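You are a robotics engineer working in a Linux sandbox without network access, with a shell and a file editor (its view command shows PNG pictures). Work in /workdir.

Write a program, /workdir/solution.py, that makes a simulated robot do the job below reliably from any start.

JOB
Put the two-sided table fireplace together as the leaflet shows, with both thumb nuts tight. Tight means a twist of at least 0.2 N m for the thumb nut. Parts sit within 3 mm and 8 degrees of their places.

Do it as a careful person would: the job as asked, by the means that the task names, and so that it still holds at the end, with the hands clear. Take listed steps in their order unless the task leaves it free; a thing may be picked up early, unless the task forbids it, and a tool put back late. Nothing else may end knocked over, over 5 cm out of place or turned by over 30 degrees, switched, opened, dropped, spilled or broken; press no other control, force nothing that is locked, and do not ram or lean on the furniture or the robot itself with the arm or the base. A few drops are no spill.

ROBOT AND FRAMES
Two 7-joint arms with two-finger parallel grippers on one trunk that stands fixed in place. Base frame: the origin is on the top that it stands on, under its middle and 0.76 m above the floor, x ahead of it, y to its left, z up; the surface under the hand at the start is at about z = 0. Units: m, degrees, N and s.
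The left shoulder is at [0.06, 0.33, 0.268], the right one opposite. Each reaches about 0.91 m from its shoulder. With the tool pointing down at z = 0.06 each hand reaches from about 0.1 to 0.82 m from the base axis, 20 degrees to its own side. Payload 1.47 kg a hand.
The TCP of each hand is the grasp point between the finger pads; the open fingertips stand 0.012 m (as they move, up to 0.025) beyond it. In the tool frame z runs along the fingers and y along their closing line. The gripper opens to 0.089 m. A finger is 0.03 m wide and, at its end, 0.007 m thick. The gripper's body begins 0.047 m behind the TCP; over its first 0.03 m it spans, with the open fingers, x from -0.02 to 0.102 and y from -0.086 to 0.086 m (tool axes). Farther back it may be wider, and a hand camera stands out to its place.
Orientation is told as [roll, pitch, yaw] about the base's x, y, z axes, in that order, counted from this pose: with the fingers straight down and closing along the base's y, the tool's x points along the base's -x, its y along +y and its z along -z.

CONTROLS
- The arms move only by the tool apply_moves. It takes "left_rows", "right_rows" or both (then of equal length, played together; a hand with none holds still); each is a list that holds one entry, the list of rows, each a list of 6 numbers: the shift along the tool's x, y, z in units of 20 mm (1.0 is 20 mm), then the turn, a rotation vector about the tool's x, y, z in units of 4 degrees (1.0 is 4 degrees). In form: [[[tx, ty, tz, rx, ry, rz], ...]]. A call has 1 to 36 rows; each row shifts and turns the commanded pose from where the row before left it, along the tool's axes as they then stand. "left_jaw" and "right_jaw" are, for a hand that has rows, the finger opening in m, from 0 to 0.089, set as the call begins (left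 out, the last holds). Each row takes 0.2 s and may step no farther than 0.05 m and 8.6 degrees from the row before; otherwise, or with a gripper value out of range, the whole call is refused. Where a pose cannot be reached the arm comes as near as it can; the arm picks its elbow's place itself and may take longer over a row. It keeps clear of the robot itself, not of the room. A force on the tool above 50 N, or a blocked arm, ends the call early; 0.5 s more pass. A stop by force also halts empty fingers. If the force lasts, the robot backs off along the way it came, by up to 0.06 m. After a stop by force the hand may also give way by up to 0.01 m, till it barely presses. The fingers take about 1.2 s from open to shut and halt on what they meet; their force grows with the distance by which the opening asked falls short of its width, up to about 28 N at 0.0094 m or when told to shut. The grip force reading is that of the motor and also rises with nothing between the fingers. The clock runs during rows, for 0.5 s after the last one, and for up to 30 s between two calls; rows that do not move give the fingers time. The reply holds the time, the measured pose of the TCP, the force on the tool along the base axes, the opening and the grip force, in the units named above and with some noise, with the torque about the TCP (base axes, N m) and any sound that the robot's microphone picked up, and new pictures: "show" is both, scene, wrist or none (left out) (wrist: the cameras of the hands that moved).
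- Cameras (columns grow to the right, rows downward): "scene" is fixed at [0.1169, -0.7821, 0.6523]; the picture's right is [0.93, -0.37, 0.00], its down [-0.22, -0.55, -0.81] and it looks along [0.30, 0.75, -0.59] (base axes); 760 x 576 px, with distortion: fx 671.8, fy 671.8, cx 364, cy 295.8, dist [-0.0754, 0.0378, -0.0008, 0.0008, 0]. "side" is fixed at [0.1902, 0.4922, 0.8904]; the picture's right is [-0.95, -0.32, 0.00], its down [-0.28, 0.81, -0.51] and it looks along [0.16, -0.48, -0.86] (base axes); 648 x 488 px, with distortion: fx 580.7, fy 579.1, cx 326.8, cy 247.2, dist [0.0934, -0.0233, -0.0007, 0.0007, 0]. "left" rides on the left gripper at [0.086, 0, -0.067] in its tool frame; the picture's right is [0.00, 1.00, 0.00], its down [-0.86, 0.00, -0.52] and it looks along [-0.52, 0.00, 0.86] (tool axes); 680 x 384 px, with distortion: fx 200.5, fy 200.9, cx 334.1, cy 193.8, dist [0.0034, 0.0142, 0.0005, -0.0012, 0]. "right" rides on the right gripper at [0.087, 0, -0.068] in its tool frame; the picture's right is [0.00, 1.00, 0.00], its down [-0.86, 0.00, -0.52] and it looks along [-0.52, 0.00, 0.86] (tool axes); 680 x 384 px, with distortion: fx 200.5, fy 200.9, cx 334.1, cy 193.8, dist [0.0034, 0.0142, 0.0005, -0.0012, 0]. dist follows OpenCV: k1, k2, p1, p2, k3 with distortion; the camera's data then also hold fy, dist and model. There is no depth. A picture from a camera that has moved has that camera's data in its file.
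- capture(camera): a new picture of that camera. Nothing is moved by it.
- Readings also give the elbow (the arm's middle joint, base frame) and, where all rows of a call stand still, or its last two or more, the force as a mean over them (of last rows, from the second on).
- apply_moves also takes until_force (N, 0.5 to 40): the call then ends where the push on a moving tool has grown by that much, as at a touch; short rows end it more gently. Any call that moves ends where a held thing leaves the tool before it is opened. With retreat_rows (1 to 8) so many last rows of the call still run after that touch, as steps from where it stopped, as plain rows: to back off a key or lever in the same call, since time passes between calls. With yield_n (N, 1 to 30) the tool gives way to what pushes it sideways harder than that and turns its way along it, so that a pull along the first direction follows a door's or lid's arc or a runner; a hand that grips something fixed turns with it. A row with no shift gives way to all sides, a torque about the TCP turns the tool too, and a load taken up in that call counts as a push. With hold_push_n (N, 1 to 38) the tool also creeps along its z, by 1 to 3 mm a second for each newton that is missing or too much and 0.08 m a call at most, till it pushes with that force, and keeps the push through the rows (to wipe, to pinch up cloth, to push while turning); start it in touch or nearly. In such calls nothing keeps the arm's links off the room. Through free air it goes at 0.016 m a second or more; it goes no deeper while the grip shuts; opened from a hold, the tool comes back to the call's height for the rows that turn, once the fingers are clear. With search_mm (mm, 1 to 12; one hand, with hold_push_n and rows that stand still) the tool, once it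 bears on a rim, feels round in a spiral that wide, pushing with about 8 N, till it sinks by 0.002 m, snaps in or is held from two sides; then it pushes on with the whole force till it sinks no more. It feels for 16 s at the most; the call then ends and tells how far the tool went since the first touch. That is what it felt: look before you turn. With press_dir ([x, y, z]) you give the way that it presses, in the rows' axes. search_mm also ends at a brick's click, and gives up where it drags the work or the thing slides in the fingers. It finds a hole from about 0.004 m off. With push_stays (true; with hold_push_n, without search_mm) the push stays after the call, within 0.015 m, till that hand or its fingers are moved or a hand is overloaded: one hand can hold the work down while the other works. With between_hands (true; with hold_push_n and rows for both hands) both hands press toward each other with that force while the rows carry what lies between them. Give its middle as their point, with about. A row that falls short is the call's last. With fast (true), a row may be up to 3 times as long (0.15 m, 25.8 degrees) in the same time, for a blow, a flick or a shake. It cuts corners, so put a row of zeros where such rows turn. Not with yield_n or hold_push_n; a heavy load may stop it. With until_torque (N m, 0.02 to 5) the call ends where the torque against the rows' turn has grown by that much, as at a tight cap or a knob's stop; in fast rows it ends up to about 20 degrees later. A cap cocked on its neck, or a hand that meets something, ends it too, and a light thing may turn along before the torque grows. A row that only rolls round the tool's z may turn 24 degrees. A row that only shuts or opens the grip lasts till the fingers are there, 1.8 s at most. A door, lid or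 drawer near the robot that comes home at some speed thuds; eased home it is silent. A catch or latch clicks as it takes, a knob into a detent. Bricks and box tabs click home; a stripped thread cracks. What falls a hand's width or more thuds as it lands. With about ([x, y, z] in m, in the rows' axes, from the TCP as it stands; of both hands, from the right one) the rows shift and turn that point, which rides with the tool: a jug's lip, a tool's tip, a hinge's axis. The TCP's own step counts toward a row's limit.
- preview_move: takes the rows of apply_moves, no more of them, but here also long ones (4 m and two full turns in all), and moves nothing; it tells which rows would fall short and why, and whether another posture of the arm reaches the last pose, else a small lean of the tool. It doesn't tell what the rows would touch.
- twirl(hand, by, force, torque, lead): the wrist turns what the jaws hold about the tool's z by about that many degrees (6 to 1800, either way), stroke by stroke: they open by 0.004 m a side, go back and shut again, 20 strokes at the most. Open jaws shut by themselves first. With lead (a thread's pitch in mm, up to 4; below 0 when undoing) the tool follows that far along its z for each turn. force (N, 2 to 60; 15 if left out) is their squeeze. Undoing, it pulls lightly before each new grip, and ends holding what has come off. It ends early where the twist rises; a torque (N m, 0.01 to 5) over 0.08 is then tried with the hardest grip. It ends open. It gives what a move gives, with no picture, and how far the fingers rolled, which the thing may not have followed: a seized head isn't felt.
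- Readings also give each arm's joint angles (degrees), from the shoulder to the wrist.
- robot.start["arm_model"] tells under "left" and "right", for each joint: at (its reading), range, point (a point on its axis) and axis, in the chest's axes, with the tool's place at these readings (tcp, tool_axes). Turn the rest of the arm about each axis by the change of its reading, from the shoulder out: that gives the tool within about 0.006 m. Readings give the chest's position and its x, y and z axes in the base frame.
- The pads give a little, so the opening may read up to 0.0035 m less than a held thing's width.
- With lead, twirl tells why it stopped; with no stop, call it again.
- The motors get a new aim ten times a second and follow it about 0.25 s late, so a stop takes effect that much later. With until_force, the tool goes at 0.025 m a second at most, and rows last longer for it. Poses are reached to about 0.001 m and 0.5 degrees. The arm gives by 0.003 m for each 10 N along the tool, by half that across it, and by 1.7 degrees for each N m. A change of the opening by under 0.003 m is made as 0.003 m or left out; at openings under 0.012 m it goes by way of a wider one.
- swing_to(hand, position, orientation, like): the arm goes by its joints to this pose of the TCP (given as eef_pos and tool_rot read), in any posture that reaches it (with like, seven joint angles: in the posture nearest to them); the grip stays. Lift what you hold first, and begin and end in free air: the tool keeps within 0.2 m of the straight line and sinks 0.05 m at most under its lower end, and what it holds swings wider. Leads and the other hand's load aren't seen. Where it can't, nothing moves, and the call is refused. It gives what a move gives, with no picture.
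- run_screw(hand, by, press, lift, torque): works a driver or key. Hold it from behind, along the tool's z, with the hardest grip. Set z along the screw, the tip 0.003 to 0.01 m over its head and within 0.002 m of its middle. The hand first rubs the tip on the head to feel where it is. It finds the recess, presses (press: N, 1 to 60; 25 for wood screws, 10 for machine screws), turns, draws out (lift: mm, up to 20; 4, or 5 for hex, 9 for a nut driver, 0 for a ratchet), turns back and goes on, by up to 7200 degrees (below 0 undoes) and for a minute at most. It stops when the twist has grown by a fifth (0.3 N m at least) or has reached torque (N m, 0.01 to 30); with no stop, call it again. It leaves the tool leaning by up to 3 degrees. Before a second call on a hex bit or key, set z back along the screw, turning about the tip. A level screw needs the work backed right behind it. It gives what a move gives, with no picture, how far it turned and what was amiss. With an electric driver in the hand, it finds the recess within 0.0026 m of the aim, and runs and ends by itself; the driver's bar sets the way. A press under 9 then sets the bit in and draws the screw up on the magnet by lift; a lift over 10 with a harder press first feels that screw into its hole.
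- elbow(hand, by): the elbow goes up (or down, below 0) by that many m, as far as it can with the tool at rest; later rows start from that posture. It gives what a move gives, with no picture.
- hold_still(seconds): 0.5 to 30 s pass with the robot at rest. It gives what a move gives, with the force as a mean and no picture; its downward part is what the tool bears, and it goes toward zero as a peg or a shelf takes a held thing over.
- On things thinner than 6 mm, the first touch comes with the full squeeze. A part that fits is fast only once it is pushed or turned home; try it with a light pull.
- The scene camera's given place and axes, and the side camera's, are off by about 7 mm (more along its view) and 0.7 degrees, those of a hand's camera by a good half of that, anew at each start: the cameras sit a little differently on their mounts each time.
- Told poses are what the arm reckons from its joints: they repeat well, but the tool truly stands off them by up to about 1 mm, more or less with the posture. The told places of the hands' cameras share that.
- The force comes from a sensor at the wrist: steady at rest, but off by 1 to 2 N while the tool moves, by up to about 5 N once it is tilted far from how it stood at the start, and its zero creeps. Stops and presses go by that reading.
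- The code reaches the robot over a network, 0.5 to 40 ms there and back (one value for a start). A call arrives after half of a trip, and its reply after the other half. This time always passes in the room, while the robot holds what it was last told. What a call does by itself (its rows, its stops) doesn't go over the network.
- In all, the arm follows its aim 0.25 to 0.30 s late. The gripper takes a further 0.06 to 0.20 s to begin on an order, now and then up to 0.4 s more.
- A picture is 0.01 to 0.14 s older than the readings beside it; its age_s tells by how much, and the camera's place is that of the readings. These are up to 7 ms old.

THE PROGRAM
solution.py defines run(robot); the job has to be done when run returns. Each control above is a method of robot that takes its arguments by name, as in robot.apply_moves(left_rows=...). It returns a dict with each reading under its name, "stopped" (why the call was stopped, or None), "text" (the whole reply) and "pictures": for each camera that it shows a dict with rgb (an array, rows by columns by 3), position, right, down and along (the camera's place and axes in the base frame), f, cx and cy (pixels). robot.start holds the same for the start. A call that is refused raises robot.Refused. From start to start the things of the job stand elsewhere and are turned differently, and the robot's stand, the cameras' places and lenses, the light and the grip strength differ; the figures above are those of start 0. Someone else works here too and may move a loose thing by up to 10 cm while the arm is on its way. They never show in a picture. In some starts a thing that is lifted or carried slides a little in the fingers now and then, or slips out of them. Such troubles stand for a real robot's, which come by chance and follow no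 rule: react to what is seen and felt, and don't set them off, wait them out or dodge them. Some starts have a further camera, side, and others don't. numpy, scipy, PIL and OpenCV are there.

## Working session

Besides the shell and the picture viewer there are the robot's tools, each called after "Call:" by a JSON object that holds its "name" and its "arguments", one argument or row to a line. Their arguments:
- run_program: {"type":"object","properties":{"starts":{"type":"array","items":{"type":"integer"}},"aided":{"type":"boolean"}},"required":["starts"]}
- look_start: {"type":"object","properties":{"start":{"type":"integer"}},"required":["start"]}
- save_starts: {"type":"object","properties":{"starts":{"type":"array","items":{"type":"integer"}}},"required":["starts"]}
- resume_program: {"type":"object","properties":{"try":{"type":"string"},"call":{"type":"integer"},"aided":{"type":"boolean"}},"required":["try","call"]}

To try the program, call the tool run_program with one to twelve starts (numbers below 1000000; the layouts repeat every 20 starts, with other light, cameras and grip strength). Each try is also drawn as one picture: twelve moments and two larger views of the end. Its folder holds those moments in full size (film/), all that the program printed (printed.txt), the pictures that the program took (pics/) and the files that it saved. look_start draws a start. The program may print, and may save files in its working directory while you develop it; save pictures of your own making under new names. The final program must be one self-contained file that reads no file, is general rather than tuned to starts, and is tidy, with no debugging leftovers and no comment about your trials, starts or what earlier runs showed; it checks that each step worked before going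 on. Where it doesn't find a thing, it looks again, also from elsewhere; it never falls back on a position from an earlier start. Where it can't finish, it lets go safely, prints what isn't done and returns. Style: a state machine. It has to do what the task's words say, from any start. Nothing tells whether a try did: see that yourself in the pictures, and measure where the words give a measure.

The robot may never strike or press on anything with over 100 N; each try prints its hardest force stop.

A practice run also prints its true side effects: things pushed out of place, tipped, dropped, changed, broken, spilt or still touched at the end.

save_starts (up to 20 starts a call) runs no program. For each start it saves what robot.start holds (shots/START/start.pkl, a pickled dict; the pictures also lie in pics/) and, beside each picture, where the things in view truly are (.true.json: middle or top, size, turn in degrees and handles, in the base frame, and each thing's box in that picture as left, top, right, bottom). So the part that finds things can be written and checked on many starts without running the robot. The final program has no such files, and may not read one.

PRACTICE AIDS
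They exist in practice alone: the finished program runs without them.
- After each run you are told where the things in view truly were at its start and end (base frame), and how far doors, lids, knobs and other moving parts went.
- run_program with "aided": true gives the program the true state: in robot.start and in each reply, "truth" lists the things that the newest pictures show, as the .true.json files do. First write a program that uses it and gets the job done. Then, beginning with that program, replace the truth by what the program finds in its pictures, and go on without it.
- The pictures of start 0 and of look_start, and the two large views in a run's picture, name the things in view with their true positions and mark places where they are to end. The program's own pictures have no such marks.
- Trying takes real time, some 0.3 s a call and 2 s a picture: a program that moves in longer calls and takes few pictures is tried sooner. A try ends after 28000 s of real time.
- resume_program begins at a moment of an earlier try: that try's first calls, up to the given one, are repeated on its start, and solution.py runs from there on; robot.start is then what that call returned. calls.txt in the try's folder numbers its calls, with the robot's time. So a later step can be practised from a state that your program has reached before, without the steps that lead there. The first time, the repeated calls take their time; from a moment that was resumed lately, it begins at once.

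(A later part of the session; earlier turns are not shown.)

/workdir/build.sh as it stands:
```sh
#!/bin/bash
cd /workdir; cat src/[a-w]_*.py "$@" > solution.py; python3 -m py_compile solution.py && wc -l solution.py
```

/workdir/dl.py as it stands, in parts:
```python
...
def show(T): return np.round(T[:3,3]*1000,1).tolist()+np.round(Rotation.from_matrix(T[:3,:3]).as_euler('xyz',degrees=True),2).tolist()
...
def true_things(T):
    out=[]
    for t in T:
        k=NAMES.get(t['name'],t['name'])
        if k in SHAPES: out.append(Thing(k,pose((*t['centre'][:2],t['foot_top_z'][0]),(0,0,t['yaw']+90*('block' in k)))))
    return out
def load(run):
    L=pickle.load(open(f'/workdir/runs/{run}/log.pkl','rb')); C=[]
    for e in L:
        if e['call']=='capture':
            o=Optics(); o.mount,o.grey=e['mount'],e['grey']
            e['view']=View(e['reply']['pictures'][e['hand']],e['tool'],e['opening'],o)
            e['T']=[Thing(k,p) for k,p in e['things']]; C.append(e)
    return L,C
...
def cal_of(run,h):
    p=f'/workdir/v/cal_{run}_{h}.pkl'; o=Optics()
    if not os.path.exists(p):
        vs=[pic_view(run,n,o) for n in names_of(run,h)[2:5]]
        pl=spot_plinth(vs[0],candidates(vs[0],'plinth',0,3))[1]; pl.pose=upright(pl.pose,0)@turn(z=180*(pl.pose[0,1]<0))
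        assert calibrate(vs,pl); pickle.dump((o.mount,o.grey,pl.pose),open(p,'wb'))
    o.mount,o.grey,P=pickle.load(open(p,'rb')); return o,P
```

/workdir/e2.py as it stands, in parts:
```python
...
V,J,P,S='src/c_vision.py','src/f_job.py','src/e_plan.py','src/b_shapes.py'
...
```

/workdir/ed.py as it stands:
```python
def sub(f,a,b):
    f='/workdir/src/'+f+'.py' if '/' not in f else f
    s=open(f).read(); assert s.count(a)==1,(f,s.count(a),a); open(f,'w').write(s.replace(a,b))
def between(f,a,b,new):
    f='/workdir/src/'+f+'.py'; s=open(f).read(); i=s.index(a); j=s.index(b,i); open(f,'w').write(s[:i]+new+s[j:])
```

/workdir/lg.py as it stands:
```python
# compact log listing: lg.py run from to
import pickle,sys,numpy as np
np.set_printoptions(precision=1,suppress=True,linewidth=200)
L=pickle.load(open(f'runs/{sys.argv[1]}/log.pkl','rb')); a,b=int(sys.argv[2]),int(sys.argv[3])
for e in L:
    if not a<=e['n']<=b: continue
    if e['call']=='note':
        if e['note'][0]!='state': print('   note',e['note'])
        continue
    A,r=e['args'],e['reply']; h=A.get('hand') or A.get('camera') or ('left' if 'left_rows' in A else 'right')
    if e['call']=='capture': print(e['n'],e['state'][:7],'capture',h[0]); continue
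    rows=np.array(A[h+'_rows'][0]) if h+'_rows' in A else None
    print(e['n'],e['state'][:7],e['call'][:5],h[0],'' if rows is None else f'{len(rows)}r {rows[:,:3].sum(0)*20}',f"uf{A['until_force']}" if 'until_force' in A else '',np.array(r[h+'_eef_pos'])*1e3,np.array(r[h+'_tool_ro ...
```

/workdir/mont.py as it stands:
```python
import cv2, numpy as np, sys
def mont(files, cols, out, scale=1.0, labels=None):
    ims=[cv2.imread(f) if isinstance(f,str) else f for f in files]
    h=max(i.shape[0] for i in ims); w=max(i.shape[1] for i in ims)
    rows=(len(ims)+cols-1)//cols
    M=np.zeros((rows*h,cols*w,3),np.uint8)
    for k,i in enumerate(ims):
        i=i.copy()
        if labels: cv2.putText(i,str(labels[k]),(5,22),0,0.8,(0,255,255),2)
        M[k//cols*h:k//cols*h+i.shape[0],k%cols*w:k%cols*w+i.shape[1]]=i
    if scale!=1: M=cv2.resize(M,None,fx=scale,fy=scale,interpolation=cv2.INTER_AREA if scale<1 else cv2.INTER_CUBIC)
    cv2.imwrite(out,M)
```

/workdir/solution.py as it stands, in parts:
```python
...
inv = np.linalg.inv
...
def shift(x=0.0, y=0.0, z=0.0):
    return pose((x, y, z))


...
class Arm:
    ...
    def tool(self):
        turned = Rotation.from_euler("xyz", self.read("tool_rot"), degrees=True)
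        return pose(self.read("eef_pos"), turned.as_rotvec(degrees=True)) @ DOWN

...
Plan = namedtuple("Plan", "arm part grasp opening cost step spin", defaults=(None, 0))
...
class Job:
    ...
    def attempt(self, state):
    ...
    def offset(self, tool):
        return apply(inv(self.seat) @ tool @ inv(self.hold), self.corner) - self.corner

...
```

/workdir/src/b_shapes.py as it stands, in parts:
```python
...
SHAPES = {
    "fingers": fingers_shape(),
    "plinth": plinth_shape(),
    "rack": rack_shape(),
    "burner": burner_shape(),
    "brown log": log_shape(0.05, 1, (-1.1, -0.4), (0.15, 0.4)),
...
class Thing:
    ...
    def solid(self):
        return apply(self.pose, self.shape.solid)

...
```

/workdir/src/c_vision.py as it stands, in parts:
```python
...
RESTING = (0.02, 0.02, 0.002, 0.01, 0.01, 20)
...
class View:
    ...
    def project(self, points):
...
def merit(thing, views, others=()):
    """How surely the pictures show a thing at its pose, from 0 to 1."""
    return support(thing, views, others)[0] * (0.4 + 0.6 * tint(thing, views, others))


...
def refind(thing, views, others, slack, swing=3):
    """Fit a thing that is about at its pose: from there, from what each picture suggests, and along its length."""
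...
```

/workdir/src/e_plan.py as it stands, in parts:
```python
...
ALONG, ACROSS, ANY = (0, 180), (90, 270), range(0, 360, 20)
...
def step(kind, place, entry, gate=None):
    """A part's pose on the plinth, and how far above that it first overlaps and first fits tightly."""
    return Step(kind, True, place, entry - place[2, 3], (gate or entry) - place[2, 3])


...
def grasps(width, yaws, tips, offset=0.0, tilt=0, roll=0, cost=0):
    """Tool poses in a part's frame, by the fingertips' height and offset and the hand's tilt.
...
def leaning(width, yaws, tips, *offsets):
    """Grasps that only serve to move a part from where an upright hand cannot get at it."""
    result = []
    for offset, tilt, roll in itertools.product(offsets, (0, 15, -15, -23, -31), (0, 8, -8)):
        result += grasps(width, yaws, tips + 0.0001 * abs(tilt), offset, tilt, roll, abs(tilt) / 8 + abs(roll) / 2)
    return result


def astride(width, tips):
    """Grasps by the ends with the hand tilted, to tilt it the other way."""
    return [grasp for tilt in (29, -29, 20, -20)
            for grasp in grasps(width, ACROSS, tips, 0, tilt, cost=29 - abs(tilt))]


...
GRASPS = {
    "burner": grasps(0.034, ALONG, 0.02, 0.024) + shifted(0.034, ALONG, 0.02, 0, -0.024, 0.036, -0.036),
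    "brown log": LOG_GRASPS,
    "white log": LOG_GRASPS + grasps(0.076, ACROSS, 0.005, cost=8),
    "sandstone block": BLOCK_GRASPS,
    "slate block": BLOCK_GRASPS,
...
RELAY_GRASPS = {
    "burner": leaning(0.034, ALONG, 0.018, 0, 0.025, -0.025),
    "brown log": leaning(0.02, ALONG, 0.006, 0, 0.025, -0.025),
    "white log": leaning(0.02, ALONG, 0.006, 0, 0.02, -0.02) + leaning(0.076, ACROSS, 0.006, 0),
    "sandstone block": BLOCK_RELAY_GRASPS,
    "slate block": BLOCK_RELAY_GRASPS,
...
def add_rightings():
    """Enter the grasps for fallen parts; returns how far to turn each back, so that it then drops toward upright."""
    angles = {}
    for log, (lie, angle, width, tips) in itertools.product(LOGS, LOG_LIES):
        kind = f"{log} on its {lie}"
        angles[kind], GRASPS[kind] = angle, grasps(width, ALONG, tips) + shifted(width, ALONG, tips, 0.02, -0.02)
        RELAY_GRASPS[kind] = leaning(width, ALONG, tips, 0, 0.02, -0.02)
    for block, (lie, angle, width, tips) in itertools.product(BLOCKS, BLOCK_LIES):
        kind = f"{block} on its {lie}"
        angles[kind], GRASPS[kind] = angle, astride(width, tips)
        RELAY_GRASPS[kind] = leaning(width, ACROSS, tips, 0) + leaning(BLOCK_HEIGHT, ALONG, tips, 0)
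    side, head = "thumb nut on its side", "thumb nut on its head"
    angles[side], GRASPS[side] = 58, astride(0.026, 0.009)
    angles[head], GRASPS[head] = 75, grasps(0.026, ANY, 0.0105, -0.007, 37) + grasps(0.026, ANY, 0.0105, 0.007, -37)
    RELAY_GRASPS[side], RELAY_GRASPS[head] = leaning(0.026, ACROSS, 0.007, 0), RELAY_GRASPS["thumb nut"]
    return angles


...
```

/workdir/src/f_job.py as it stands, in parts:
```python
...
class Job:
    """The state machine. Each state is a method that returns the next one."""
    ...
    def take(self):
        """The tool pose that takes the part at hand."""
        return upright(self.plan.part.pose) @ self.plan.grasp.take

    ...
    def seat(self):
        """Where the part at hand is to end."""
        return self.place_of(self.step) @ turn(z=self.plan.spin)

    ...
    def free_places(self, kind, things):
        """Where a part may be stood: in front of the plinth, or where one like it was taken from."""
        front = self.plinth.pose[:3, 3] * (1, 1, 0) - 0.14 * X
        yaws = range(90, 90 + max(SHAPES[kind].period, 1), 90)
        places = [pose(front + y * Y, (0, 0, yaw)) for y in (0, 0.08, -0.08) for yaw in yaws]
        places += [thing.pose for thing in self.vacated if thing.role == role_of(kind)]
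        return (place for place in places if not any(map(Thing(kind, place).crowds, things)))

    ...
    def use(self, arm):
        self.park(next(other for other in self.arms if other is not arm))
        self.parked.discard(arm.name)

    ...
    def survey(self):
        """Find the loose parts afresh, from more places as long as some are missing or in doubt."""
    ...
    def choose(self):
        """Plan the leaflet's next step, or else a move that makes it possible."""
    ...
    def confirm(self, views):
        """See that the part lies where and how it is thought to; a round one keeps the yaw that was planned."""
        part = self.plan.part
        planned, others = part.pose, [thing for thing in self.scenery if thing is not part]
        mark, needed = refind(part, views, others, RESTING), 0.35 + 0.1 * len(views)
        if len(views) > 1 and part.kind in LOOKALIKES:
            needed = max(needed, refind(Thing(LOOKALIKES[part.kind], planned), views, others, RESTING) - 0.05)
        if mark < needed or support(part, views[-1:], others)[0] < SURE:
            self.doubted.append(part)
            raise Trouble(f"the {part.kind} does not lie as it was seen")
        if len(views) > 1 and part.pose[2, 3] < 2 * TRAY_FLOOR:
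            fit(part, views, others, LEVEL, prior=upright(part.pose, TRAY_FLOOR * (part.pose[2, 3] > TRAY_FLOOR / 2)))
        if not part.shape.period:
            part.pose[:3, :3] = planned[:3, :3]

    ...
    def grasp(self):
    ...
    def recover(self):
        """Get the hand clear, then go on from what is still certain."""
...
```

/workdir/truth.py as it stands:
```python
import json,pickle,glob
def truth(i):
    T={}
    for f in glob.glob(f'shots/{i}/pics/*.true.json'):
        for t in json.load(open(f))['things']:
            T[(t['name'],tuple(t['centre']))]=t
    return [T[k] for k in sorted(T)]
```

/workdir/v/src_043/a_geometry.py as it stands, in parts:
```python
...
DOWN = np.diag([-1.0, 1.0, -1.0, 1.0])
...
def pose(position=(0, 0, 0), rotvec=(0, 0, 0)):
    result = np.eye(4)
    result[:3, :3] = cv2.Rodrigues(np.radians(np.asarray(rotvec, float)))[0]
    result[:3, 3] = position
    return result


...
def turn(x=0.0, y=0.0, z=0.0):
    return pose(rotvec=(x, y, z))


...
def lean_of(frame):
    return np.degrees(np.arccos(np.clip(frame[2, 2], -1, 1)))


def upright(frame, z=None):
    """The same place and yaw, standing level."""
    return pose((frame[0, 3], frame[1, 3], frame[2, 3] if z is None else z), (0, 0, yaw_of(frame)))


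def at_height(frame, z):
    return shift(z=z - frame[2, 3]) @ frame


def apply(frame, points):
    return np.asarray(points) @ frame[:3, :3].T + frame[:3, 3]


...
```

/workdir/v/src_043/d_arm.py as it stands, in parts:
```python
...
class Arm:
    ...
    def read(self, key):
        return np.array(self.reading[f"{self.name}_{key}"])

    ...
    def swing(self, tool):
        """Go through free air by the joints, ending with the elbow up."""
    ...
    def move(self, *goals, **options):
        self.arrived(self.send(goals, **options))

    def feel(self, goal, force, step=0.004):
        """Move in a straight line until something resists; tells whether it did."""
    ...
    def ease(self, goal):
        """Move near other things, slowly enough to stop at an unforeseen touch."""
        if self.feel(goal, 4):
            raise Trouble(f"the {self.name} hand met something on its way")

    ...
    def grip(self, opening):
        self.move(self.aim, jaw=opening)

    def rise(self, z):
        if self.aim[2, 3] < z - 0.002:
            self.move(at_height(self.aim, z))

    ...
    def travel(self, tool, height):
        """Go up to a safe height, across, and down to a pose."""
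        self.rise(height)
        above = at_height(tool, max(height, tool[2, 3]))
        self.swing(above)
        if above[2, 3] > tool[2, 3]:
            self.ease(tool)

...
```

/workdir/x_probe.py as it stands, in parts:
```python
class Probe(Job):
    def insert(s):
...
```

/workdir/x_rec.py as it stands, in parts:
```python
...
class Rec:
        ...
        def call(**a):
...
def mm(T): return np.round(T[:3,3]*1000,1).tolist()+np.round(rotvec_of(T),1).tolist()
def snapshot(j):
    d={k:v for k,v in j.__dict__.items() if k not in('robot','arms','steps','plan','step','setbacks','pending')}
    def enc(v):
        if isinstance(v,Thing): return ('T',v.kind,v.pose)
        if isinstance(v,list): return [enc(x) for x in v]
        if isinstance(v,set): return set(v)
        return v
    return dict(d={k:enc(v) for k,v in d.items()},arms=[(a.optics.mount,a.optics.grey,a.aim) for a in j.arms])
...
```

View /workdir/v/a.png

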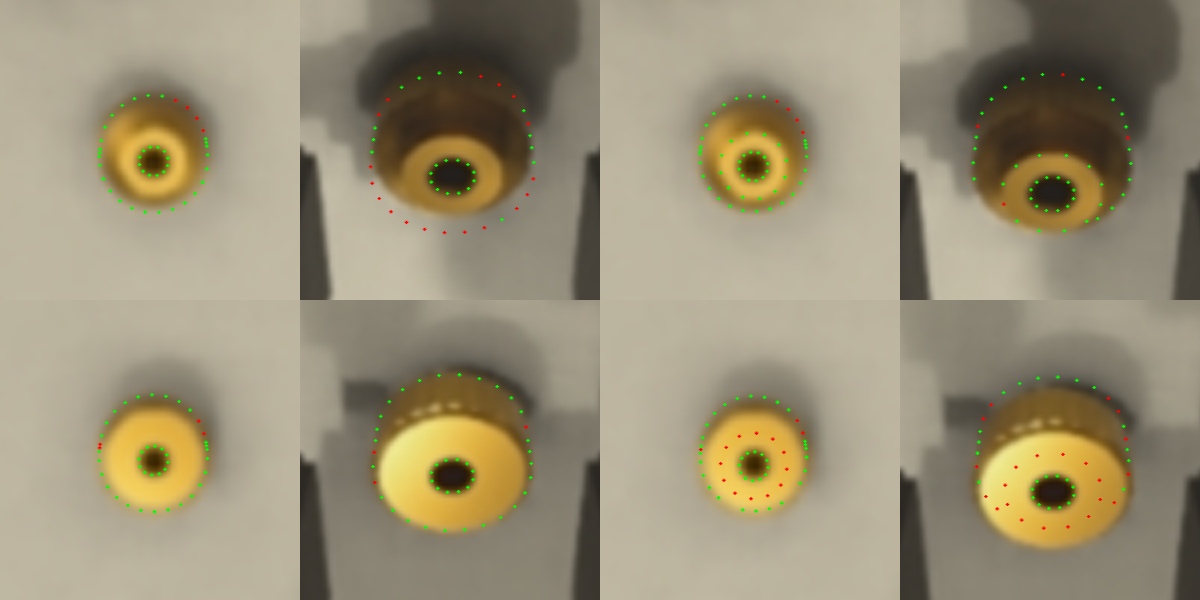

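```bash
cd /workdir && python - <<'E'
from ed import *
sub('f_job',"views, others, RESTING) - 0.05)","views, others, RESTING))")
E
cat > t84.py <<'E'
from dl import *
from truth import truth
PL=pickle.load(open('v/plinths.pkl','rb')); rng=np.random.default_rng(1)
class R: pass
for s in map(int,sys.argv[1:]):
  R.start=pickle.load(open(f'shots/{s}/start.pkl','rb')); T=true_things(truth(s))
  for nut in [t for t in T if t.kind=='thumb nut']:
    j=Job(R); j.plinth=Thing('plinth',PL[s]); t0=time.time(); j.placed=[Thing(x.kind,PL[s]@x.place) for x in j.steps[:13]]
    j.racks=[Thing('rack',t.pose) for t in T if t.kind=='glass pane']; j.vacated=[t for t in T if t.kind=='thumb nut']
    j.loose=[Thing('thumb nut on its head',nut.pose@turn(z=rng.uniform(0,360)))]; line=f'{s} {show(nut.pose)[:2]} '
    for it in range(6):
        try: j.choose()
        except Trouble as e: line+='NONE'; break
        p=j.plan; line+=f"| {p.part.kind[-4:]} {p.arm.name[0]}{p.cost:.0f} {lean_of(j.take@DOWN):.0f}>{lean_of(j.seat@p.grasp.hold@DOWN):.0f} {[round(x) for x in show(j.seat)[:2]]} "
        if j.step.final: break
        k=p.part.kind
        if lean_of(j.seat)>5: k={'head':'thumb nut on its side','side':'thumb nut'}[k[-4:]]
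        j.vacated.insert(0,Thing(p.part.kind,p.part.pose)); j.loose=[Thing(k,upright(j.step.place,.005*(abs(j.seat[1,3]-PL[s][1,3])>.15)))]
    print(line,round(time.time()-t0),flush=True)
E
export OMP_NUM_THREADS=1 OPENBLAS_NUM_THREADS=1; timeout 300 python t84.py 3 2 > v/a.txt 2>&1 & timeout 300 python t84.py 16 0; wait; cat v/a.txt
```

```text
16 [241.0, -210.0] | head r0 37>39 [280, 15] | side l9 29>29 [280, 95] | side l0 29>29 [280, 15] |  nut l0 0>0 [420, 115]  7
16 [327.0, -217.0] | head r0 37>39 [280, 15] | side l9 29>29 [280, 95] | side l0 29>29 [280, 15] |  nut l0 0>0 [420, 115]  7
0 [290.0, -259.0] | head r0 37>39 [280, -35] | side r9 29>29 [280, 45] | side l0 29>29 [280, -35] |  nut r0 0>0 [420, 65]  7
0 [365.0, -213.0] | head l15 23>23 [280, -35] | head l0 37>39 [280, -35] | side r9 29>29 [280, 45] | side l0 29>29 [280, -35] |  nut r0 0>0 [420, 65]  16
3 [291.0, -329.0] | head r0 37>39 [280, -85] | side r9 29>29 [280, -5] | side l0 29>29 [280, -85] |  nut r0 0>0 [420, 15]  7
3 [357.0, -315.0] | head r8 0>0 [280, -85] | head l0 37>39 [280, -85] | side r9 29>29 [280, -5] | side l0 29>29 [280, -85] |  nut r0 0>0 [420, 15]  12
2 [203.0, -279.0] | head r0 37>39 [230, -35] | side l12 29>29 [230, 45] | side r3 29>29 [230, -35] |  nut r0 0>0 [370, 65]  6
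2 [278.0, -257.0] | head r0 37>39 [230, -35] | side l12 29>29 [230, 45] | side r3 29>29 [230, -35] |  nut r0 0>0 [370, 65]  7
```

```bash
cd /workdir && python - <<'E'
from ed import *
sub('f_job',"yaws = range(90, 90 + max(SHAPES[kind].period, 1), 90)","yaws = range(90, 90 + SHAPES[kind].period, 90) or ALONG")
sub('e_plan','''    angles[side], GRASPS[side] = 58, astride(0.026, 0.009)
    angles[head], GRASPS[head] = 75, grasps(0.026, ANY, 0.0105, -0.007, 37) + grasps(0.026, ANY, 0.0105, 0.007, -37)
    RELAY_GRASPS[side], RELAY_GRASPS[head] = leaning(0.026, ACROSS, 0.007, 0), RELAY_GRASPS["thumb nut"]
''','''    angles[side], GRASPS[side], RELAY_GRASPS[side] = 58, astride(0.026, 0.009), leaning(0.026, ACROSS, 0.007, 0)
    angles[head], RELAY_GRASPS[head] = 75, RELAY_GRASPS["thumb nut"]
    GRASPS[head] = [grasp for way in (1, -1)
                    for grasp in grasps(0.026, range(10, 360, 20), 0.0105, -0.007 * way, 37 * way)]
''')
E
export OMP_NUM_THREADS=1 OPENBLAS_NUM_THREADS=1; timeout 300 python t84.py 3 2 > v/a.txt 2>&1 & timeout 300 python t84.py 16 0; wait; cat v/a.txt; sed -n 517,528p runs/043_start63/calls.txt
```

```text
16 [241.0, -210.0] | head r0 37>38 [280, 15] | side r0 29>29 [280, 15] |  nut l0 0>0 [420, 115]  4
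16 [327.0, -217.0] | head r0 37>38 [280, 15] | side r0 29>29 [280, 15] |  nut l0 0>0 [420, 115]  4
0 [290.0, -259.0] | head r0 37>38 [280, -35] | side l0 29>29 [280, -35] |  nut r0 0>0 [420, 65]  4
0 [365.0, -213.0] | head l15 23>23 [280, -35] | head r0 37>38 [280, -35] | side r0 29>29 [280, -35] |  nut r0 0>0 [420, 65]  13
3 [291.0, -329.0] | head r0 37>38 [280, -85] | side l0 29>29 [280, -85] |  nut r0 0>0 [420, 15]  4
3 [357.0, -315.0] | head r8 0>0 [280, -85] | head r0 37>38 [280, -85] | side l0 29>29 [280, -85] |  nut r0 0>0 [420, 15]  10
2 [203.0, -279.0] | head r0 37>38 [230, -35] | side l3 29>29 [230, -35] |  nut r0 0>0 [370, 65]  4
2 [278.0, -257.0] | head r0 37>38 [230, -35] | side l3 29>29 [230, -35] |  nut r0 0>0 [370, 65]  4
517 1041.8 s apply_moves
518 1042.8 s hold_still
519 1042.8 s capture
520 1043.9 s apply_moves
521 1045.9 s apply_moves
522 1047.2 s apply_moves
523 1048.6 s apply_moves
524 1050.0 s apply_moves
525 1051.0 s apply_moves
526 1053.2 s swing_to
527 1054.2 s hold_still
528 1054.2 s capture
```

```bash
cd /workdir && cat > x_cfg.py <<'E'
def run(robot):
    rec=Rec(robot); rec.start=dict(pickle.load(open('/workdir/shots/0/start.pkl','rb')),**robot.start) if 'arm_model' not in robot.start else robot.start
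    j=Job(rec); rec.job=j; snaps={}
    for a in j.arms: a.optics.mount,a.optics.grey,P=pickle.load(open(f'/workdir/v/cal_043_start63_{a.name}.pkl','rb'))
    j.plinth=Thing('plinth',P); j.placed=[Thing(s.kind,P@s.place) for s in j.steps[:13]]; j.calibrated={'left','right'}; j.parked={'left'}
    arm=j.arms[1]; g=GRASPS['thumb nut'][0]
    part=Thing('thumb nut',upright(arm.tool@inv(g.hold),.005)); j.loose=[part]; j.racks=[Thing('rack',shift(.465,y,.005)) for y in(-.265,-.307)]
    j.plan=Plan(arm,part,g,.038,0,j.steps[13],0); j.hold=g.hold; j.vacated=[Thing(part.kind,part.pose),Thing(part.kind,shift(.29,-.328,.005))]; j.detours=1
    state=j.recover; rec.n=523
    try:
        while state and rec.n<800:
            rec.state=state.__name__; print(rec.n,rec.state,end='; ')
            if rec.state=='choose': snaps[rec.n]=snapshot(j); print([(t.kind,mm(t.pose)) for t in j.loose])
            if rec.state in('release','stand'): print(mm(j.hold@inv(j.plan.grasp.hold)),(j.offset(j.plan.arm.tool)*1000).round(1),end='; ')
            if rec.state=='tighten': break
            state=j.attempt(state)
    except Exception: print(traceback.format_exc()[-700:])
    pickle.dump(rec.log,open('log.pkl','wb')); pickle.dump(snaps,open('snaps.pkl','wb'))
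E
./build.sh x_rec.py x_cfg.py
```

```text
1892 solution.py
```

Call:
{"name": "resume_program", "arguments": {
  "try": "043_start63",
  "call": 523
}}

```text
start 63: the program crashed; ended at 1049 s after 0 calls; force stops 0; side effects: fire nut is still touched; picture: runs/044_start63/film.png
truly, at the start (base frame, m): burner middle [0.458, 0.183, 0.035], turned -88.0 degrees; brown log middle [0.516, 0.183, 0.014], turned -92.0 degrees; white log middle [0.295, -0.27, 0.014], turned 0.0 degrees; sandstone block middle [0.26, 0.231, 0.023], turned -2.0 degrees; sandstone block middle [0.4, 0.135, 0.023], turned -1.0 degrees; slate block middle [0.26, 0.135, 0.023], turned 0.0 degrees; slate block middle [0.33, 0.231, 0.023], turned 1.0 degrees; sandstone block middle [0.4, 0.231, 0.023], turned 2.0 degrees; sandstone block middle [0.329, 0.115, 0.023], turned -41.0 degrees; glass pane middle [0.465, -0.265, 0.066], turned 0.0 degrees; glass pane middle [0.465, -0.307, 0.066], turned 0.0 degrees; fireplace hood middle [0.39, -0.405, 0.029], turned 0.0 degrees; thumb nut middle [0.291, -0.329, 0.013], turned -80.0 degrees; thumb nut middle [0.357, -0.315, 0.013], turned 84.0 degrees; fireplace plinth middle [0.42, -0.085, 0.078], turned -90.0 degrees; kettle lid middle [0.534, 0.396, 0.215], turned to -0.0 degrees (shut 0.0, open 82.0)
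truly, at the end (base frame, m): burner middle [0.42, -0.085, 0.05], turned -90.0 degrees; brown log middle [0.42, -0.085, 0.059], turned -90.0 degrees; white log middle [0.42, -0.086, 0.077], turned -90.0 degrees; sandstone block middle [0.42, 0.015, 0.126], turned 90.0 degrees; sandstone block middle [0.421, 0.015, 0.054], turned 90.0 degrees; slate block middle [0.42, -0.185, 0.09], turned 90.0 degrees; slate block middle [0.421, 0.015, 0.09], turned 90.0 degrees; sandstone block middle [0.42, -0.184, 0.054], turned 90.0 degrees; sandstone block middle [0.421, -0.185, 0.126], turned 90.0 degrees; glass pane middle [0.383, -0.085, 0.081], turned 90.0 degrees; glass pane middle [0.46, -0.085, 0.081], turned 90.0 degrees; fireplace hood middle [0.42, -0.086, 0.168], turned -90.0 degrees; thumb nut middle [0.42, -0.185, 0.156], turned -33.0 degrees; thumb nut middle [0.356, -0.314, 0.033], turned 84.0 degrees; fireplace parts tray middle [0.39, -0.352, 0.012], turned -90.0 degrees; fireplace plinth middle [0.42, -0.085, 0.078], turned -90.0 degrees
truly, parts that move: kettle lid turns from 0 (shut) to 82 (open) degrees: -0 at the start, -0 to -0 on the way, -0 at the end
Traceback (most recent call last):
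  File "solution.py", line 1878, in run
    for a in j.arms: a.optics.mount,a.optics.grey,P=pickle.load(open(f'/workdir/v/cal_043_start63_{a.name}.pkl','rb'))
                                                                ~~~~^^^^^^^^^^^^^^^^^^^^^^^^^^^^^^^^^^^^^^^^^^^^^^^^^
FileNotFoundError: [Errno 2] No such file or directory: '/workdir/v/cal_043_start63_left.pkl'
```

```bash
cd /workdir && python -c "
from dl import *
cal_of('043_start63','left')" && cat > x_cfg.py <<'E'
def run(robot):
    rec=Rec(robot); rec.start=dict(pickle.load(open('/workdir/shots/0/start.pkl','rb')),**robot.start) if 'arm_model' not in robot.start else robot.start
    j=Job(rec); rec.job=j; snaps={}
    for a in j.arms: a.optics.mount,a.optics.grey,P=pickle.load(open(f'/workdir/v/cal_043_start63_{a.name}.pkl','rb'))
    j.plinth=Thing('plinth',P); j.placed=[Thing(s.kind,P@s.place) for s in j.steps[:13]]; j.calibrated={'left','right'}; j.parked={'left'}
    arm=j.arms[1]; g=GRASPS['thumb nut'][0]
    part=Thing('thumb nut',upright(arm.tool@inv(g.hold),.005)); j.loose=[part]; j.racks=[Thing('rack',shift(.465,y,.005)) for y in(-.265,-.307)]
    j.plan=Plan(arm,part,g,.038,0,j.steps[13],0); j.hold=g.hold; j.vacated=[Thing(part.kind,part.pose),Thing(part.kind,shift(.29,-.328,.005))]; j.detours=1
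    state=j.recover; rec.n=523
    arm.call('hold_still',seconds=1); print('opening',arm.opening,robot.start.get('stopped'))
    try:
        if arm.opening>.02:
            spot=shift(.42,-.4,.005); arm.move(at_height(arm.aim,.1)); arm.swing(at_height(spot@turn(z=-90)@g.hold,.1)); arm.feel(shift(z=-.005)@spot@turn(z=-90)@g.hold,3); arm.grip(.04); arm.rise(.1)
            for kind,gs,ang in (('thumb nut',grasps(.026,[270],.011,0,33)+grasps(.026,[270],.011,0,-33),70),('thumb nut on its side',GRASPS['thumb nut on its side'][1:4:2],58)):
                e=spot@turn(x=ang); e=shift(z=.005-Thing(kind,e).solid[:,2].min())@e; k=min(gs,key=lambda k:lean_of(e@k.hold@DOWN))
                arm.travel(spot@k.hold,.1); arm.grip(0); print('tip',arm.opening); arm.travel(shift(z=.01)@e@k.hold,.1); arm.feel(shift(z=-.008)@e@k.hold,3,.001); arm.grip(.036); arm.ease(arm.aim@shift(z=-.04))
            arm.rise(.24); part.pose=spot; j.hold=None; state=j.survey
        while state and rec.n<800:
            rec.state=state.__name__; print(rec.n,rec.state,end='; ')
            if rec.state=='choose': snaps[rec.n]=snapshot(j); print([(t.kind,mm(t.pose)) for t in j.loose])
            if rec.state in('release','stand'): print(mm(j.hold@inv(j.plan.grasp.hold)),(j.offset(j.plan.arm.tool)*1000).round(1),end='; ')
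            if rec.state=='tighten': break
            state=j.attempt(state)
    except Exception: print(traceback.format_exc()[-700:])
    pickle.dump(rec.log,open('log.pkl','wb')); pickle.dump(snaps,open('snaps.pkl','wb'))
E
./build.sh x_rec.py x_cfg.py
```

```text
1899 solution.py
```

Call:
{"name": "resume_program", "arguments": {
  "try": "043_start63",
  "call": 523
}}

```text
start 63: the program ran to its end; ended at 1054 s after 3 calls; force stops 0; side effects: none; picture: runs/045_start63/film.png
truly, at the start (base frame, m): burner middle [0.458, 0.183, 0.035], turned -88.0 degrees; brown log middle [0.516, 0.183, 0.014], turned -92.0 degrees; white log middle [0.295, -0.27, 0.014], turned 0.0 degrees; sandstone block middle [0.26, 0.231, 0.023], turned -2.0 degrees; sandstone block middle [0.4, 0.135, 0.023], turned -1.0 degrees; slate block middle [0.26, 0.135, 0.023], turned 0.0 degrees; slate block middle [0.33, 0.231, 0.023], turned 1.0 degrees; sandstone block middle [0.4, 0.231, 0.023], turned 2.0 degrees; sandstone block middle [0.329, 0.115, 0.023], turned -41.0 degrees; glass pane middle [0.465, -0.265, 0.066], turned 0.0 degrees; glass pane middle [0.465, -0.307, 0.066], turned 0.0 degrees; fireplace hood middle [0.39, -0.405, 0.029], turned 0.0 degrees; thumb nut middle [0.291, -0.329, 0.013], turned -80.0 degrees; thumb nut middle [0.357, -0.315, 0.013], turned 84.0 degrees; fireplace plinth middle [0.42, -0.085, 0.078], turned -90.0 degrees; kettle lid middle [0.534, 0.396, 0.215], turned to -0.0 degrees (shut 0.0, open 82.0)
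truly, at the end (base frame, m): burner middle [0.42, -0.085, 0.05], turned -90.0 degrees; brown log middle [0.42, -0.085, 0.059], turned -90.0 degrees; sandstone block middle [0.421, 0.015, 0.054], turned 90.0 degrees; slate block middle [0.42, -0.185, 0.09], turned 90.0 degrees; slate block middle [0.421, 0.015, 0.09], turned 90.0 degrees; sandstone block middle [0.42, -0.184, 0.054], turned 90.0 degrees; glass pane middle [0.383, -0.085, 0.081], turned 90.0 degrees; fireplace hood middle [0.42, -0.086, 0.168], turned -90.0 degrees; thumb nut middle [0.42, -0.185, 0.156], turned -33.0 degrees; thumb nut middle [0.376, -0.371, 0.013], turned -27.0 degrees; fireplace parts tray middle [0.39, -0.352, 0.012], turned -90.0 degrees; kettle lid middle [0.534, 0.396, 0.215], turned to -0.0 degrees (shut 0.0, open 82.0); poetry book middle [0.35, -0.66, 0.033], turned 85.0 degrees; travel book middle [0.35, -0.66, 0.012], turned 98.0 degrees; fireplace plinth middle [0.42, -0.085, 0.078], turned -90.0 degrees; water jug middle [0.29, 0.47, 0.105], turned 110.0 degrees
truly, parts that move: kettle lid turns from 0 (shut) to 82 (open) degrees: -0 at the start, -0 to -0 on the way, -0 at the end
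opening 0.0259 None
887, in run
    spot=shift(.42,-.4,.005); arm.move(at_height(arm.aim,.1)); arm.swing(at_height(spot@turn(z=-90)@g.hold,.1)); arm.feel(shift(z=-.005)@spot@turn(z=-90)@g.hold,3); arm.grip(.04); arm.rise(.1)
                                                               ~~~~~~~~~^^^^^^^^^^^^^^^^^^^^^^^^^^^^^^^^^^^^^^^
  File "solution.py", line 919, in swing
    self.arrived(stopped)
    ~~~~~~~~~~~~^^^^^^^^^
  File "solution.py", line 904, in arrived
    raise Trouble(f"the {self.name} hand did not get where it was sent ({stopped})")
<run_path>.Trouble: the right hand did not get where it was sent (stopped (right hand): the held thing left the tool; the commanded pose is now the measured one)
```

```bash
cd /workdir && python - <<'E'
s=open('x_cfg.py').read()
a=s.index("        if arm.opening>.02:"); b=s.index("            for kind,gs,ang")
s=s[:a]+'''        try: arm.move(at_height(arm.aim,.1)); arm.swing(at_height(shift(.42,-.4,.005)@turn(z=-90)@g.hold,.1))
        except Trouble: print('slipped')
        if arm.opening>.02: arm.feel(shift(.42,-.4,0)@turn(z=-90)@g.hold,3); arm.grip(.04); j.hold=None
        j.recover(); j.survey(); part=j.loose[0]; print('found',part.kind,mm(part.pose)); state=j.choose
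        if part.kind=='thumb nut':
            spot=shift(*part.pose[:2,3],.005); j.use(arm); arm.grip(.04); arm.travel(at_height(spot@turn(z=-90)@g.hold,.24),.24)
'''+s[b:]
open('x_cfg.py','w').write(s)
E
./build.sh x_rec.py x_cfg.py
```

```text
1903 solution.py
```

Call:
{"name": "resume_program", "arguments": {
  "try": "043_start63",
  "call": 523
}}

```text
start 63: the program ran to its end; ended at 1127 s after 39 calls; force stops 0; side effects: fire nut is still touched; picture: runs/046_start63/film.png
truly, at the start (base frame, m): burner middle [0.458, 0.183, 0.035], turned -88.0 degrees; brown log middle [0.516, 0.183, 0.014], turned -92.0 degrees; white log middle [0.295, -0.27, 0.014], turned 0.0 degrees; sandstone block middle [0.26, 0.231, 0.023], turned -2.0 degrees; sandstone block middle [0.4, 0.135, 0.023], turned -1.0 degrees; slate block middle [0.26, 0.135, 0.023], turned 0.0 degrees; slate block middle [0.33, 0.231, 0.023], turned 1.0 degrees; sandstone block middle [0.4, 0.231, 0.023], turned 2.0 degrees; sandstone block middle [0.329, 0.115, 0.023], turned -41.0 degrees; glass pane middle [0.465, -0.265, 0.066], turned 0.0 degrees; glass pane middle [0.465, -0.307, 0.066], turned 0.0 degrees; fireplace hood middle [0.39, -0.405, 0.029], turned 0.0 degrees; thumb nut middle [0.291, -0.329, 0.013], turned -80.0 degrees; thumb nut middle [0.357, -0.315, 0.013], turned 84.0 degrees; fireplace plinth middle [0.42, -0.085, 0.078], turned -90.0 degrees; kettle lid middle [0.534, 0.396, 0.215], turned to -0.0 degrees (shut 0.0, open 82.0)
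truly, at the end (base frame, m): burner middle [0.42, -0.085, 0.05], turned -90.0 degrees; brown log middle [0.42, -0.085, 0.059], turned -90.0 degrees; sandstone block middle [0.42, 0.015, 0.126], turned 90.0 degrees; sandstone block middle [0.421, 0.015, 0.054], turned 90.0 degrees; slate block middle [0.42, -0.185, 0.09], turned 90.0 degrees; slate block middle [0.421, 0.015, 0.09], turned 90.0 degrees; sandstone block middle [0.42, -0.184, 0.054], turned 90.0 degrees; sandstone block middle [0.421, -0.185, 0.126], turned 90.0 degrees; glass pane middle [0.383, -0.085, 0.081], turned 90.0 degrees; glass pane middle [0.46, -0.085, 0.081], turned 90.0 degrees; fireplace hood middle [0.42, -0.086, 0.168], turned -90.0 degrees; thumb nut middle [0.42, -0.185, 0.156], turned -33.0 degrees; thumb nut middle [0.377, -0.404, 0.013], turned 33.0 degrees; fireplace parts tray middle [0.39, -0.352, 0.012], turned -90.0 degrees; kettle lid middle [0.534, 0.396, 0.215], turned to -0.0 degrees (shut 0.0, open 82.0); poetry book middle [0.35, -0.66, 0.033], turned 85.0 degrees
truly, parts that move: kettle lid turns from 0 (shut) to 82 (open) degrees: -0 at the start, -0 to -0 on the way, -0 at the end
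opening 0.0259 None
slipped
found thumb nut [375.8, -370.6, 3.9, 0.0, -0.0, 14.7]
tip 0.0247
tip 0.0
Traceback (most recent call last):
  File "solution.py", line 1894, in run
    arm.travel(spot@k.hold,.1); arm.grip(0); print('tip',arm.opening); arm.travel(shift(z=.01)@e@k.hold,.1); arm.feel(shift(z=-.008)@e@k.hold,3,.001); arm.grip(.036); arm.ease(arm.aim@shift(z=-.04))
                                                                       ~~~~~~~~~~^^^^^^^^^^^^^^^^^^^^^^^^^^
  File "solution.py", line 991, in travel
    self.ease(tool)
    ~~~~~~~~~^^^^^^
  File "solution.py", line 955, in ease
    raise Trouble(f"the {self.name} hand met something on its way")
<run_path>.Trouble: the right hand met something on its way
```

```bash
cd /workdir && python lg.py 046_start63 540 570 | cut -c1-220
```

```text
540  swing l   [412.8 176.4 260.2] [  0.1  -0.2 179.8] F [ 0.3 -0.7  0. ] w 48.5  
541  hold_ r   [ 258.1 -593.8  420.4] [ -0.1   0.1 -90. ] F [-0.2 -0.1  0.4] w 7.9  
542  capture l
543  apply l 1r [ 0.  0. -7.]  [412.9 176.4 267.3] [  0.1  -0.1 179.7] F [ 0.8 -1.1  0.3] w 48.5  
544  swing l   [368.8 446.  420.5] [-0.1  0.2 89.8] F [ 0.4 -0.7  0.1] w 48.5  
545  apply r 1r [0. 0. 0.]  [ 258.1 -593.8  420.4] [ -0.1   0.1 -90. ] F [-0.2 -0.1  0.3] w 40.1  
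546  swing r   [ 375.6 -370.4  239.8] [ -0.2  -0.1 -89.9] F [-0.1 -0.2  0.3] w 40.1  
547  swing r   [ 376.5 -357.    99.7] [ -0.1 -32.9 -90.1] F [-0.1  0.1  0.4] w 40.1  
548  apply r 16r [34.5  0.  53.1] uf4 [ 375.9 -356.8   36.5] [ -0.1 -32.8 -90.1] F [-0.4 -0.1  0.6] w 40.1  
549  apply r 1r [0. 0. 0.]  [ 376.2 -356.5   37. ] [ -0.1 -32.9 -90.1] F [0.5 0.1 2.8] w 24.7  
550  apply r 2r [-34.5   0.  -53.1]  [ 375.5 -356.    99.4] [ -0.2 -32.8 -90.1] F [-0.1  0.  -0.1] w 24.5  
551  swing r   [ 375.5 -396.2   99.8] [  0.2  37.1 -89.9] F [ 0.3  0.3 -0.2] w 24.5  
552  apply r 13r [-30.6   0.   40.6] uf4 [ 375.8 -397.    49.3] [  0.2  37.  -89.8] F [ 0.4  0.1 -0.3] w 24.5  
553  apply r 18r [-10.8   0.   14.4] uf3 [ 375.6 -396.8   41.7] [  0.2  37.  -89.8] F [ 0.1 -0.2  0.3] w 24.5  the force on the tool changed 
554  apply r 1r [0. 0. 0.]  [ 375.6 -396.8   41.6] [  0.2  37.  -89.8] F [ 0.6  0.2 -0.1] w 36.5  
555  apply r 10r [  0.   0. -40.] uf4 [ 375.3 -420.8   73.4] [  0.2  37.  -89.8] F [0.3 0.1 0. ] w 36.5  
556  apply r 1r [ 15.9   0.  -21. ]  [ 375.9 -420.3   99.6] [  0.2  36.9 -89.8] F [0.5 0.3 0. ] w 36.5  
557  swing r   [ 375.7 -358.4   99.5] [ -0.1 -29.2 -89.8] F [-0.2 -0.2  0.6] w 36.5  
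558  apply r 17r [31.2  0.  56.4] uf4 [ 375.6 -359.2   35.7] [ -0.1 -29.2 -89.8] F [-0.2  0.1  0.5] w 36.5  
559  apply r 1r [0. 0. 0.]  [ 375.6 -359.2   35.6] [ -0.2 -29.2 -89.8] F [-0.4 -0.1  0.5] w 0.0  
560  apply r 2r [-31.2   0.  -56.4]  [ 375.6 -358.9  100.2] [ -0.1 -29.1 -89.8] F [-0.1 -0.3  0.2] w 0.0  
561  swing r   [ 375.8 -390.5  100.4] [  0.2  28.8 -90.1] F [0.4 0.1 0.1] w 0.0  
562  apply r 13r [-25.1   0.   45.3] uf4 [ 376.  -389.6   49.7] [  0.2  28.8 -90. ] F [0.3 0.  0.1] w 0.0  the force on the tool changed 
```

View /workdir/runs/046_start63/film.png

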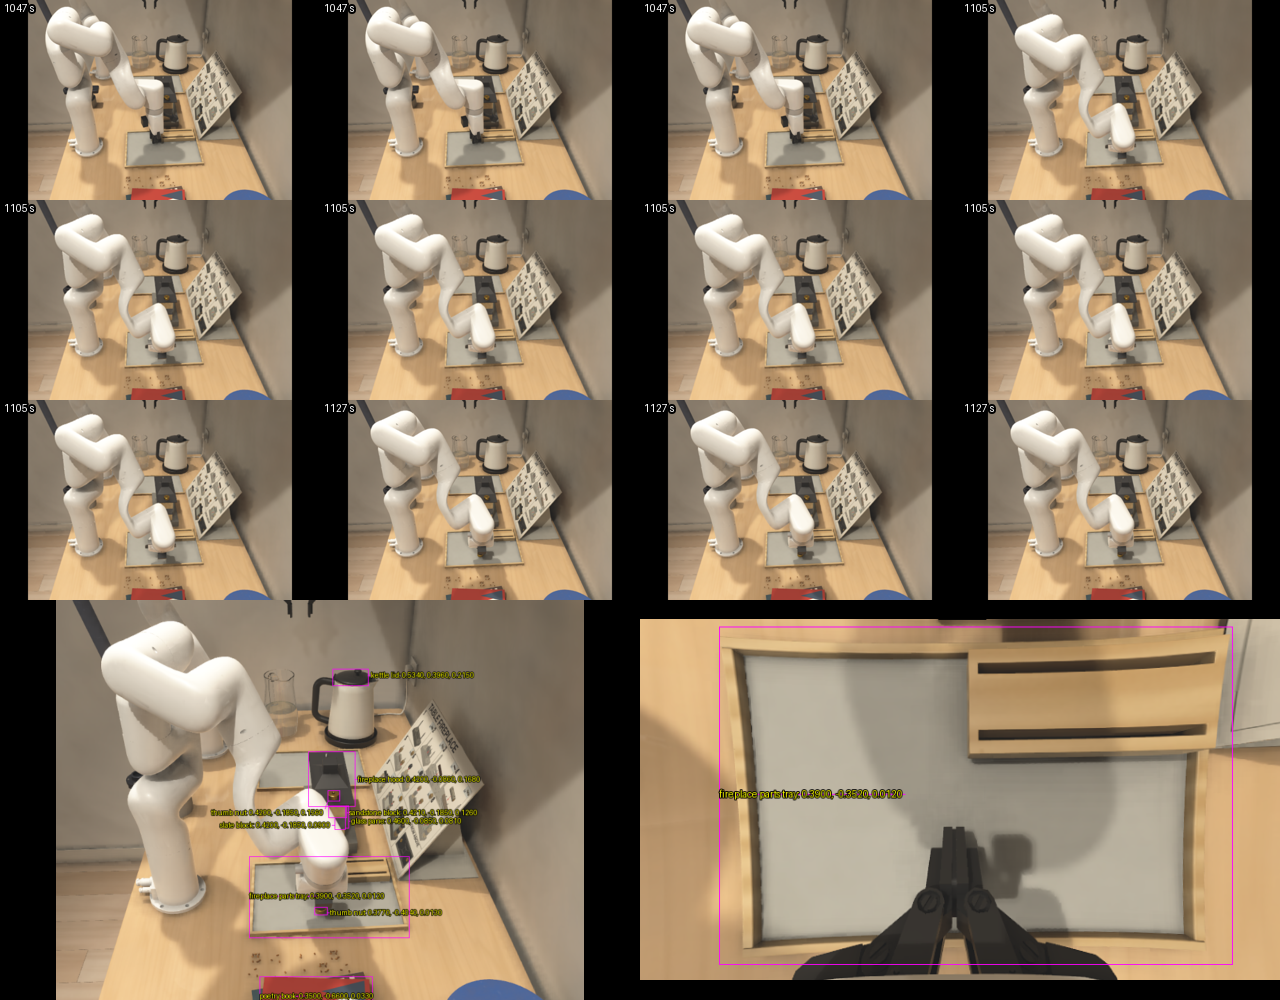

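```bash
cd /workdir && python - <<'E'
s=open('x_cfg.py').read()
a=s.index("    state=j.recover; rec.n=523"); b=s.index("        while state and")
s=s[:a]+'''    j.hold=None; part.pose=shift(.376,-.371,.005); state=j.survey; rec.n=556; j.vacated[0].pose=shift(.357,-.315,.005)
    try:
'''+s[b:]
open('x_cfg.py','w').write(s)
E
./build.sh x_rec.py x_cfg.py; sed -n '1p;553,558p' runs/046_start63/calls.txt
```

```text
1892 solution.py
1 1.1 s hold_still
553 1107.5 s apply_moves
554 1108.7 s apply_moves
555 1111.2 s apply_moves
556 1112.0 s apply_moves
557 1114.6 s swing_to
558 1118.5 s apply_moves
```

Call:
{"name": "resume_program", "arguments": {
  "try": "046_start63",
  "call": 556
}}

```text
start 63: the program ran to its end; ended at 1185 s after 42 calls; force stops 0; side effects: none; picture: runs/047_start63/film.png
truly, at the start (base frame, m): burner middle [0.458, 0.183, 0.035], turned -88.0 degrees; brown log middle [0.516, 0.183, 0.014], turned -92.0 degrees; white log middle [0.295, -0.27, 0.014], turned 0.0 degrees; sandstone block middle [0.26, 0.231, 0.023], turned -2.0 degrees; sandstone block middle [0.4, 0.135, 0.023], turned -1.0 degrees; slate block middle [0.26, 0.135, 0.023], turned 0.0 degrees; slate block middle [0.33, 0.231, 0.023], turned 1.0 degrees; sandstone block middle [0.4, 0.231, 0.023], turned 2.0 degrees; sandstone block middle [0.329, 0.115, 0.023], turned -41.0 degrees; glass pane middle [0.465, -0.265, 0.066], turned 0.0 degrees; glass pane middle [0.465, -0.307, 0.066], turned 0.0 degrees; fireplace hood middle [0.39, -0.405, 0.029], turned 0.0 degrees; thumb nut middle [0.291, -0.329, 0.013], turned -80.0 degrees; thumb nut middle [0.357, -0.315, 0.013], turned 84.0 degrees; fireplace plinth middle [0.42, -0.085, 0.078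], turned -90.0 degrees; kettle lid middle [0.534, 0.396, 0.215], turned to -0.0 degrees (shut 0.0, open 82.0)
truly, at the end (base frame, m): burner middle [0.42, -0.085, 0.05], turned -90.0 degrees; brown log middle [0.42, -0.085, 0.059], turned -90.0 degrees; sandstone block middle [0.42, 0.015, 0.126], turned 90.0 degrees; sandstone block middle [0.42, 0.015, 0.054], turned 90.0 degrees; slate block middle [0.42, -0.185, 0.09], turned 90.0 degrees; slate block middle [0.42, 0.015, 0.09], turned 90.0 degrees; sandstone block middle [0.42, -0.184, 0.054], turned 90.0 degrees; sandstone block middle [0.421, -0.185, 0.126], turned 90.0 degrees; glass pane middle [0.383, -0.085, 0.081], turned 90.0 degrees; glass pane middle [0.46, -0.085, 0.081], turned 90.0 degrees; fireplace hood middle [0.42, -0.086, 0.168], turned -90.0 degrees; thumb nut middle [0.42, -0.185, 0.156], turned -33.0 degrees; thumb nut middle [0.42, 0.015, 0.162], turned 151.0 degrees; fireplace plinth middle [0.42, -0.085, 0.078], turned -90.0 degrees; fireplace parts tray middle [0.39, 0.183, 0.006], turned -90.0 degrees; kettle lid middle [0.534, 0.396, 0.215], turned to -0.0 degrees (shut 0.0, open 82.0)
truly, parts that move: kettle lid turns from 0 (shut) to 82 (open) degrees: -0 at the start, -0 to -0 on the way, -0 at the end
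556 survey; 571 choose; [('thumb nut', [376.1, -404.2, 4.1, 0.0, -0.0, -0.3])]
571 approach; 580 grasp; 583 carry; 586 align; 592 start_thread; 597 release; [0.0, 0.0, 0.3, -0.0, -0.0, 0.0] [-0.6 -0.3  6.6]; 598 tighten;
```

```bash
cd /workdir && cat > t85.py <<'E'
from dl import *
ims=[]
for run,p in (('046_start63',(.376,-.371)),('047_start63',(.377,-.404))):
    L,C=load(run); vs=[e['view'] for e in C if e['hand']=='right'][:4]
    for v in vs:
        out=[]
        for k in ('thumb nut on its head','thumb nut'):
            n=Thing(k,shift(*p,.005)); out.append((round(refind(n,[v],[],RESTING),2),round(merit(n,[v]),2)))
        print(run,out); u=v.project(apply(n.pose,[(0,0,.008)]))[0].astype(int)
        ims.append(cv2.resize(v.rgb[u[1]-25:u[1]+25,u[0]-25:u[0]+25,::-1],(200,200),interpolation=cv2.INTER_CUBIC))
cv2.imwrite('v/a.png',np.hstack(ims))
E
python t85.py
```

```text
046_start63 [(np.float64(0.82), np.float64(0.82)), (np.float64(0.77), np.float64(0.77))]
046_start63 [(np.float64(0.74), np.float64(0.74)), (np.float64(0.75), np.float64(0.75))]
047_start63 [(np.float64(0.56), np.float64(0.56)), (np.float64(0.78), np.float64(0.78))]
047_start63 [(np.float64(0.53), np.float64(0.53)), (np.float64(0.77), np.float64(0.77))]
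047_start63 [(np.float64(0.52), np.float64(0.52)), (np.float64(0.72), np.float64(0.72))]
047_start63 [(np.float64(0.43), np.float64(0.21)), (np.float64(0.85), np.float64(0.4))][ WARN:0@0.847] global loadsave.cpp:1063 imwrite_ Unsupported depth image for selected encoder is fallbacked to CV_8U.
```

View /workdir/v/a.png

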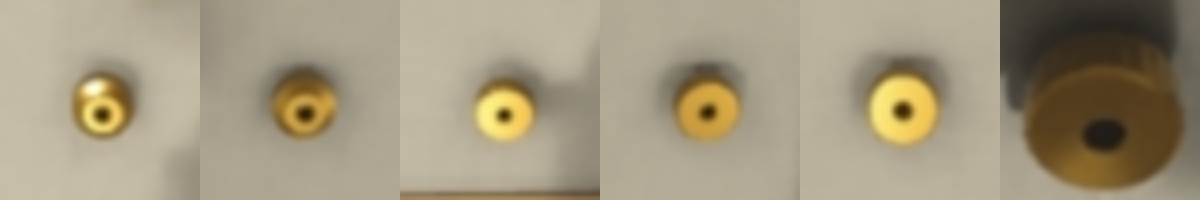

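```bash
cd /workdir && python - <<'E'
from ed import *
sub('e_plan','= 75, RELAY','= 71, RELAY')
sub('e_plan','0.0105, -0.007 * way, 37 * way','0.01, -0.007 * way, 34 * way')
s=open('x_cfg.py').read().replace("part.pose=shift(.376,-.371,.005); state=j.survey; rec.n=556","state=j.survey; rec.n=528")
open('x_cfg.py','w').write(s)
E
./build.sh x_rec.py x_cfg.py; python t84.py 3
```

```text
1892 solution.py
3 [291.0, -329.0] | head r0 34>37 [280, -85] | side l0 29>29 [280, -85] |  nut r0 0>0 [420, 15]  4
3 [357.0, -315.0] | head r8 0>0 [280, -85] | head r0 34>37 [280, -85] | side l0 29>29 [280, -85] |  nut r0 0>0 [420, 15]  11
```

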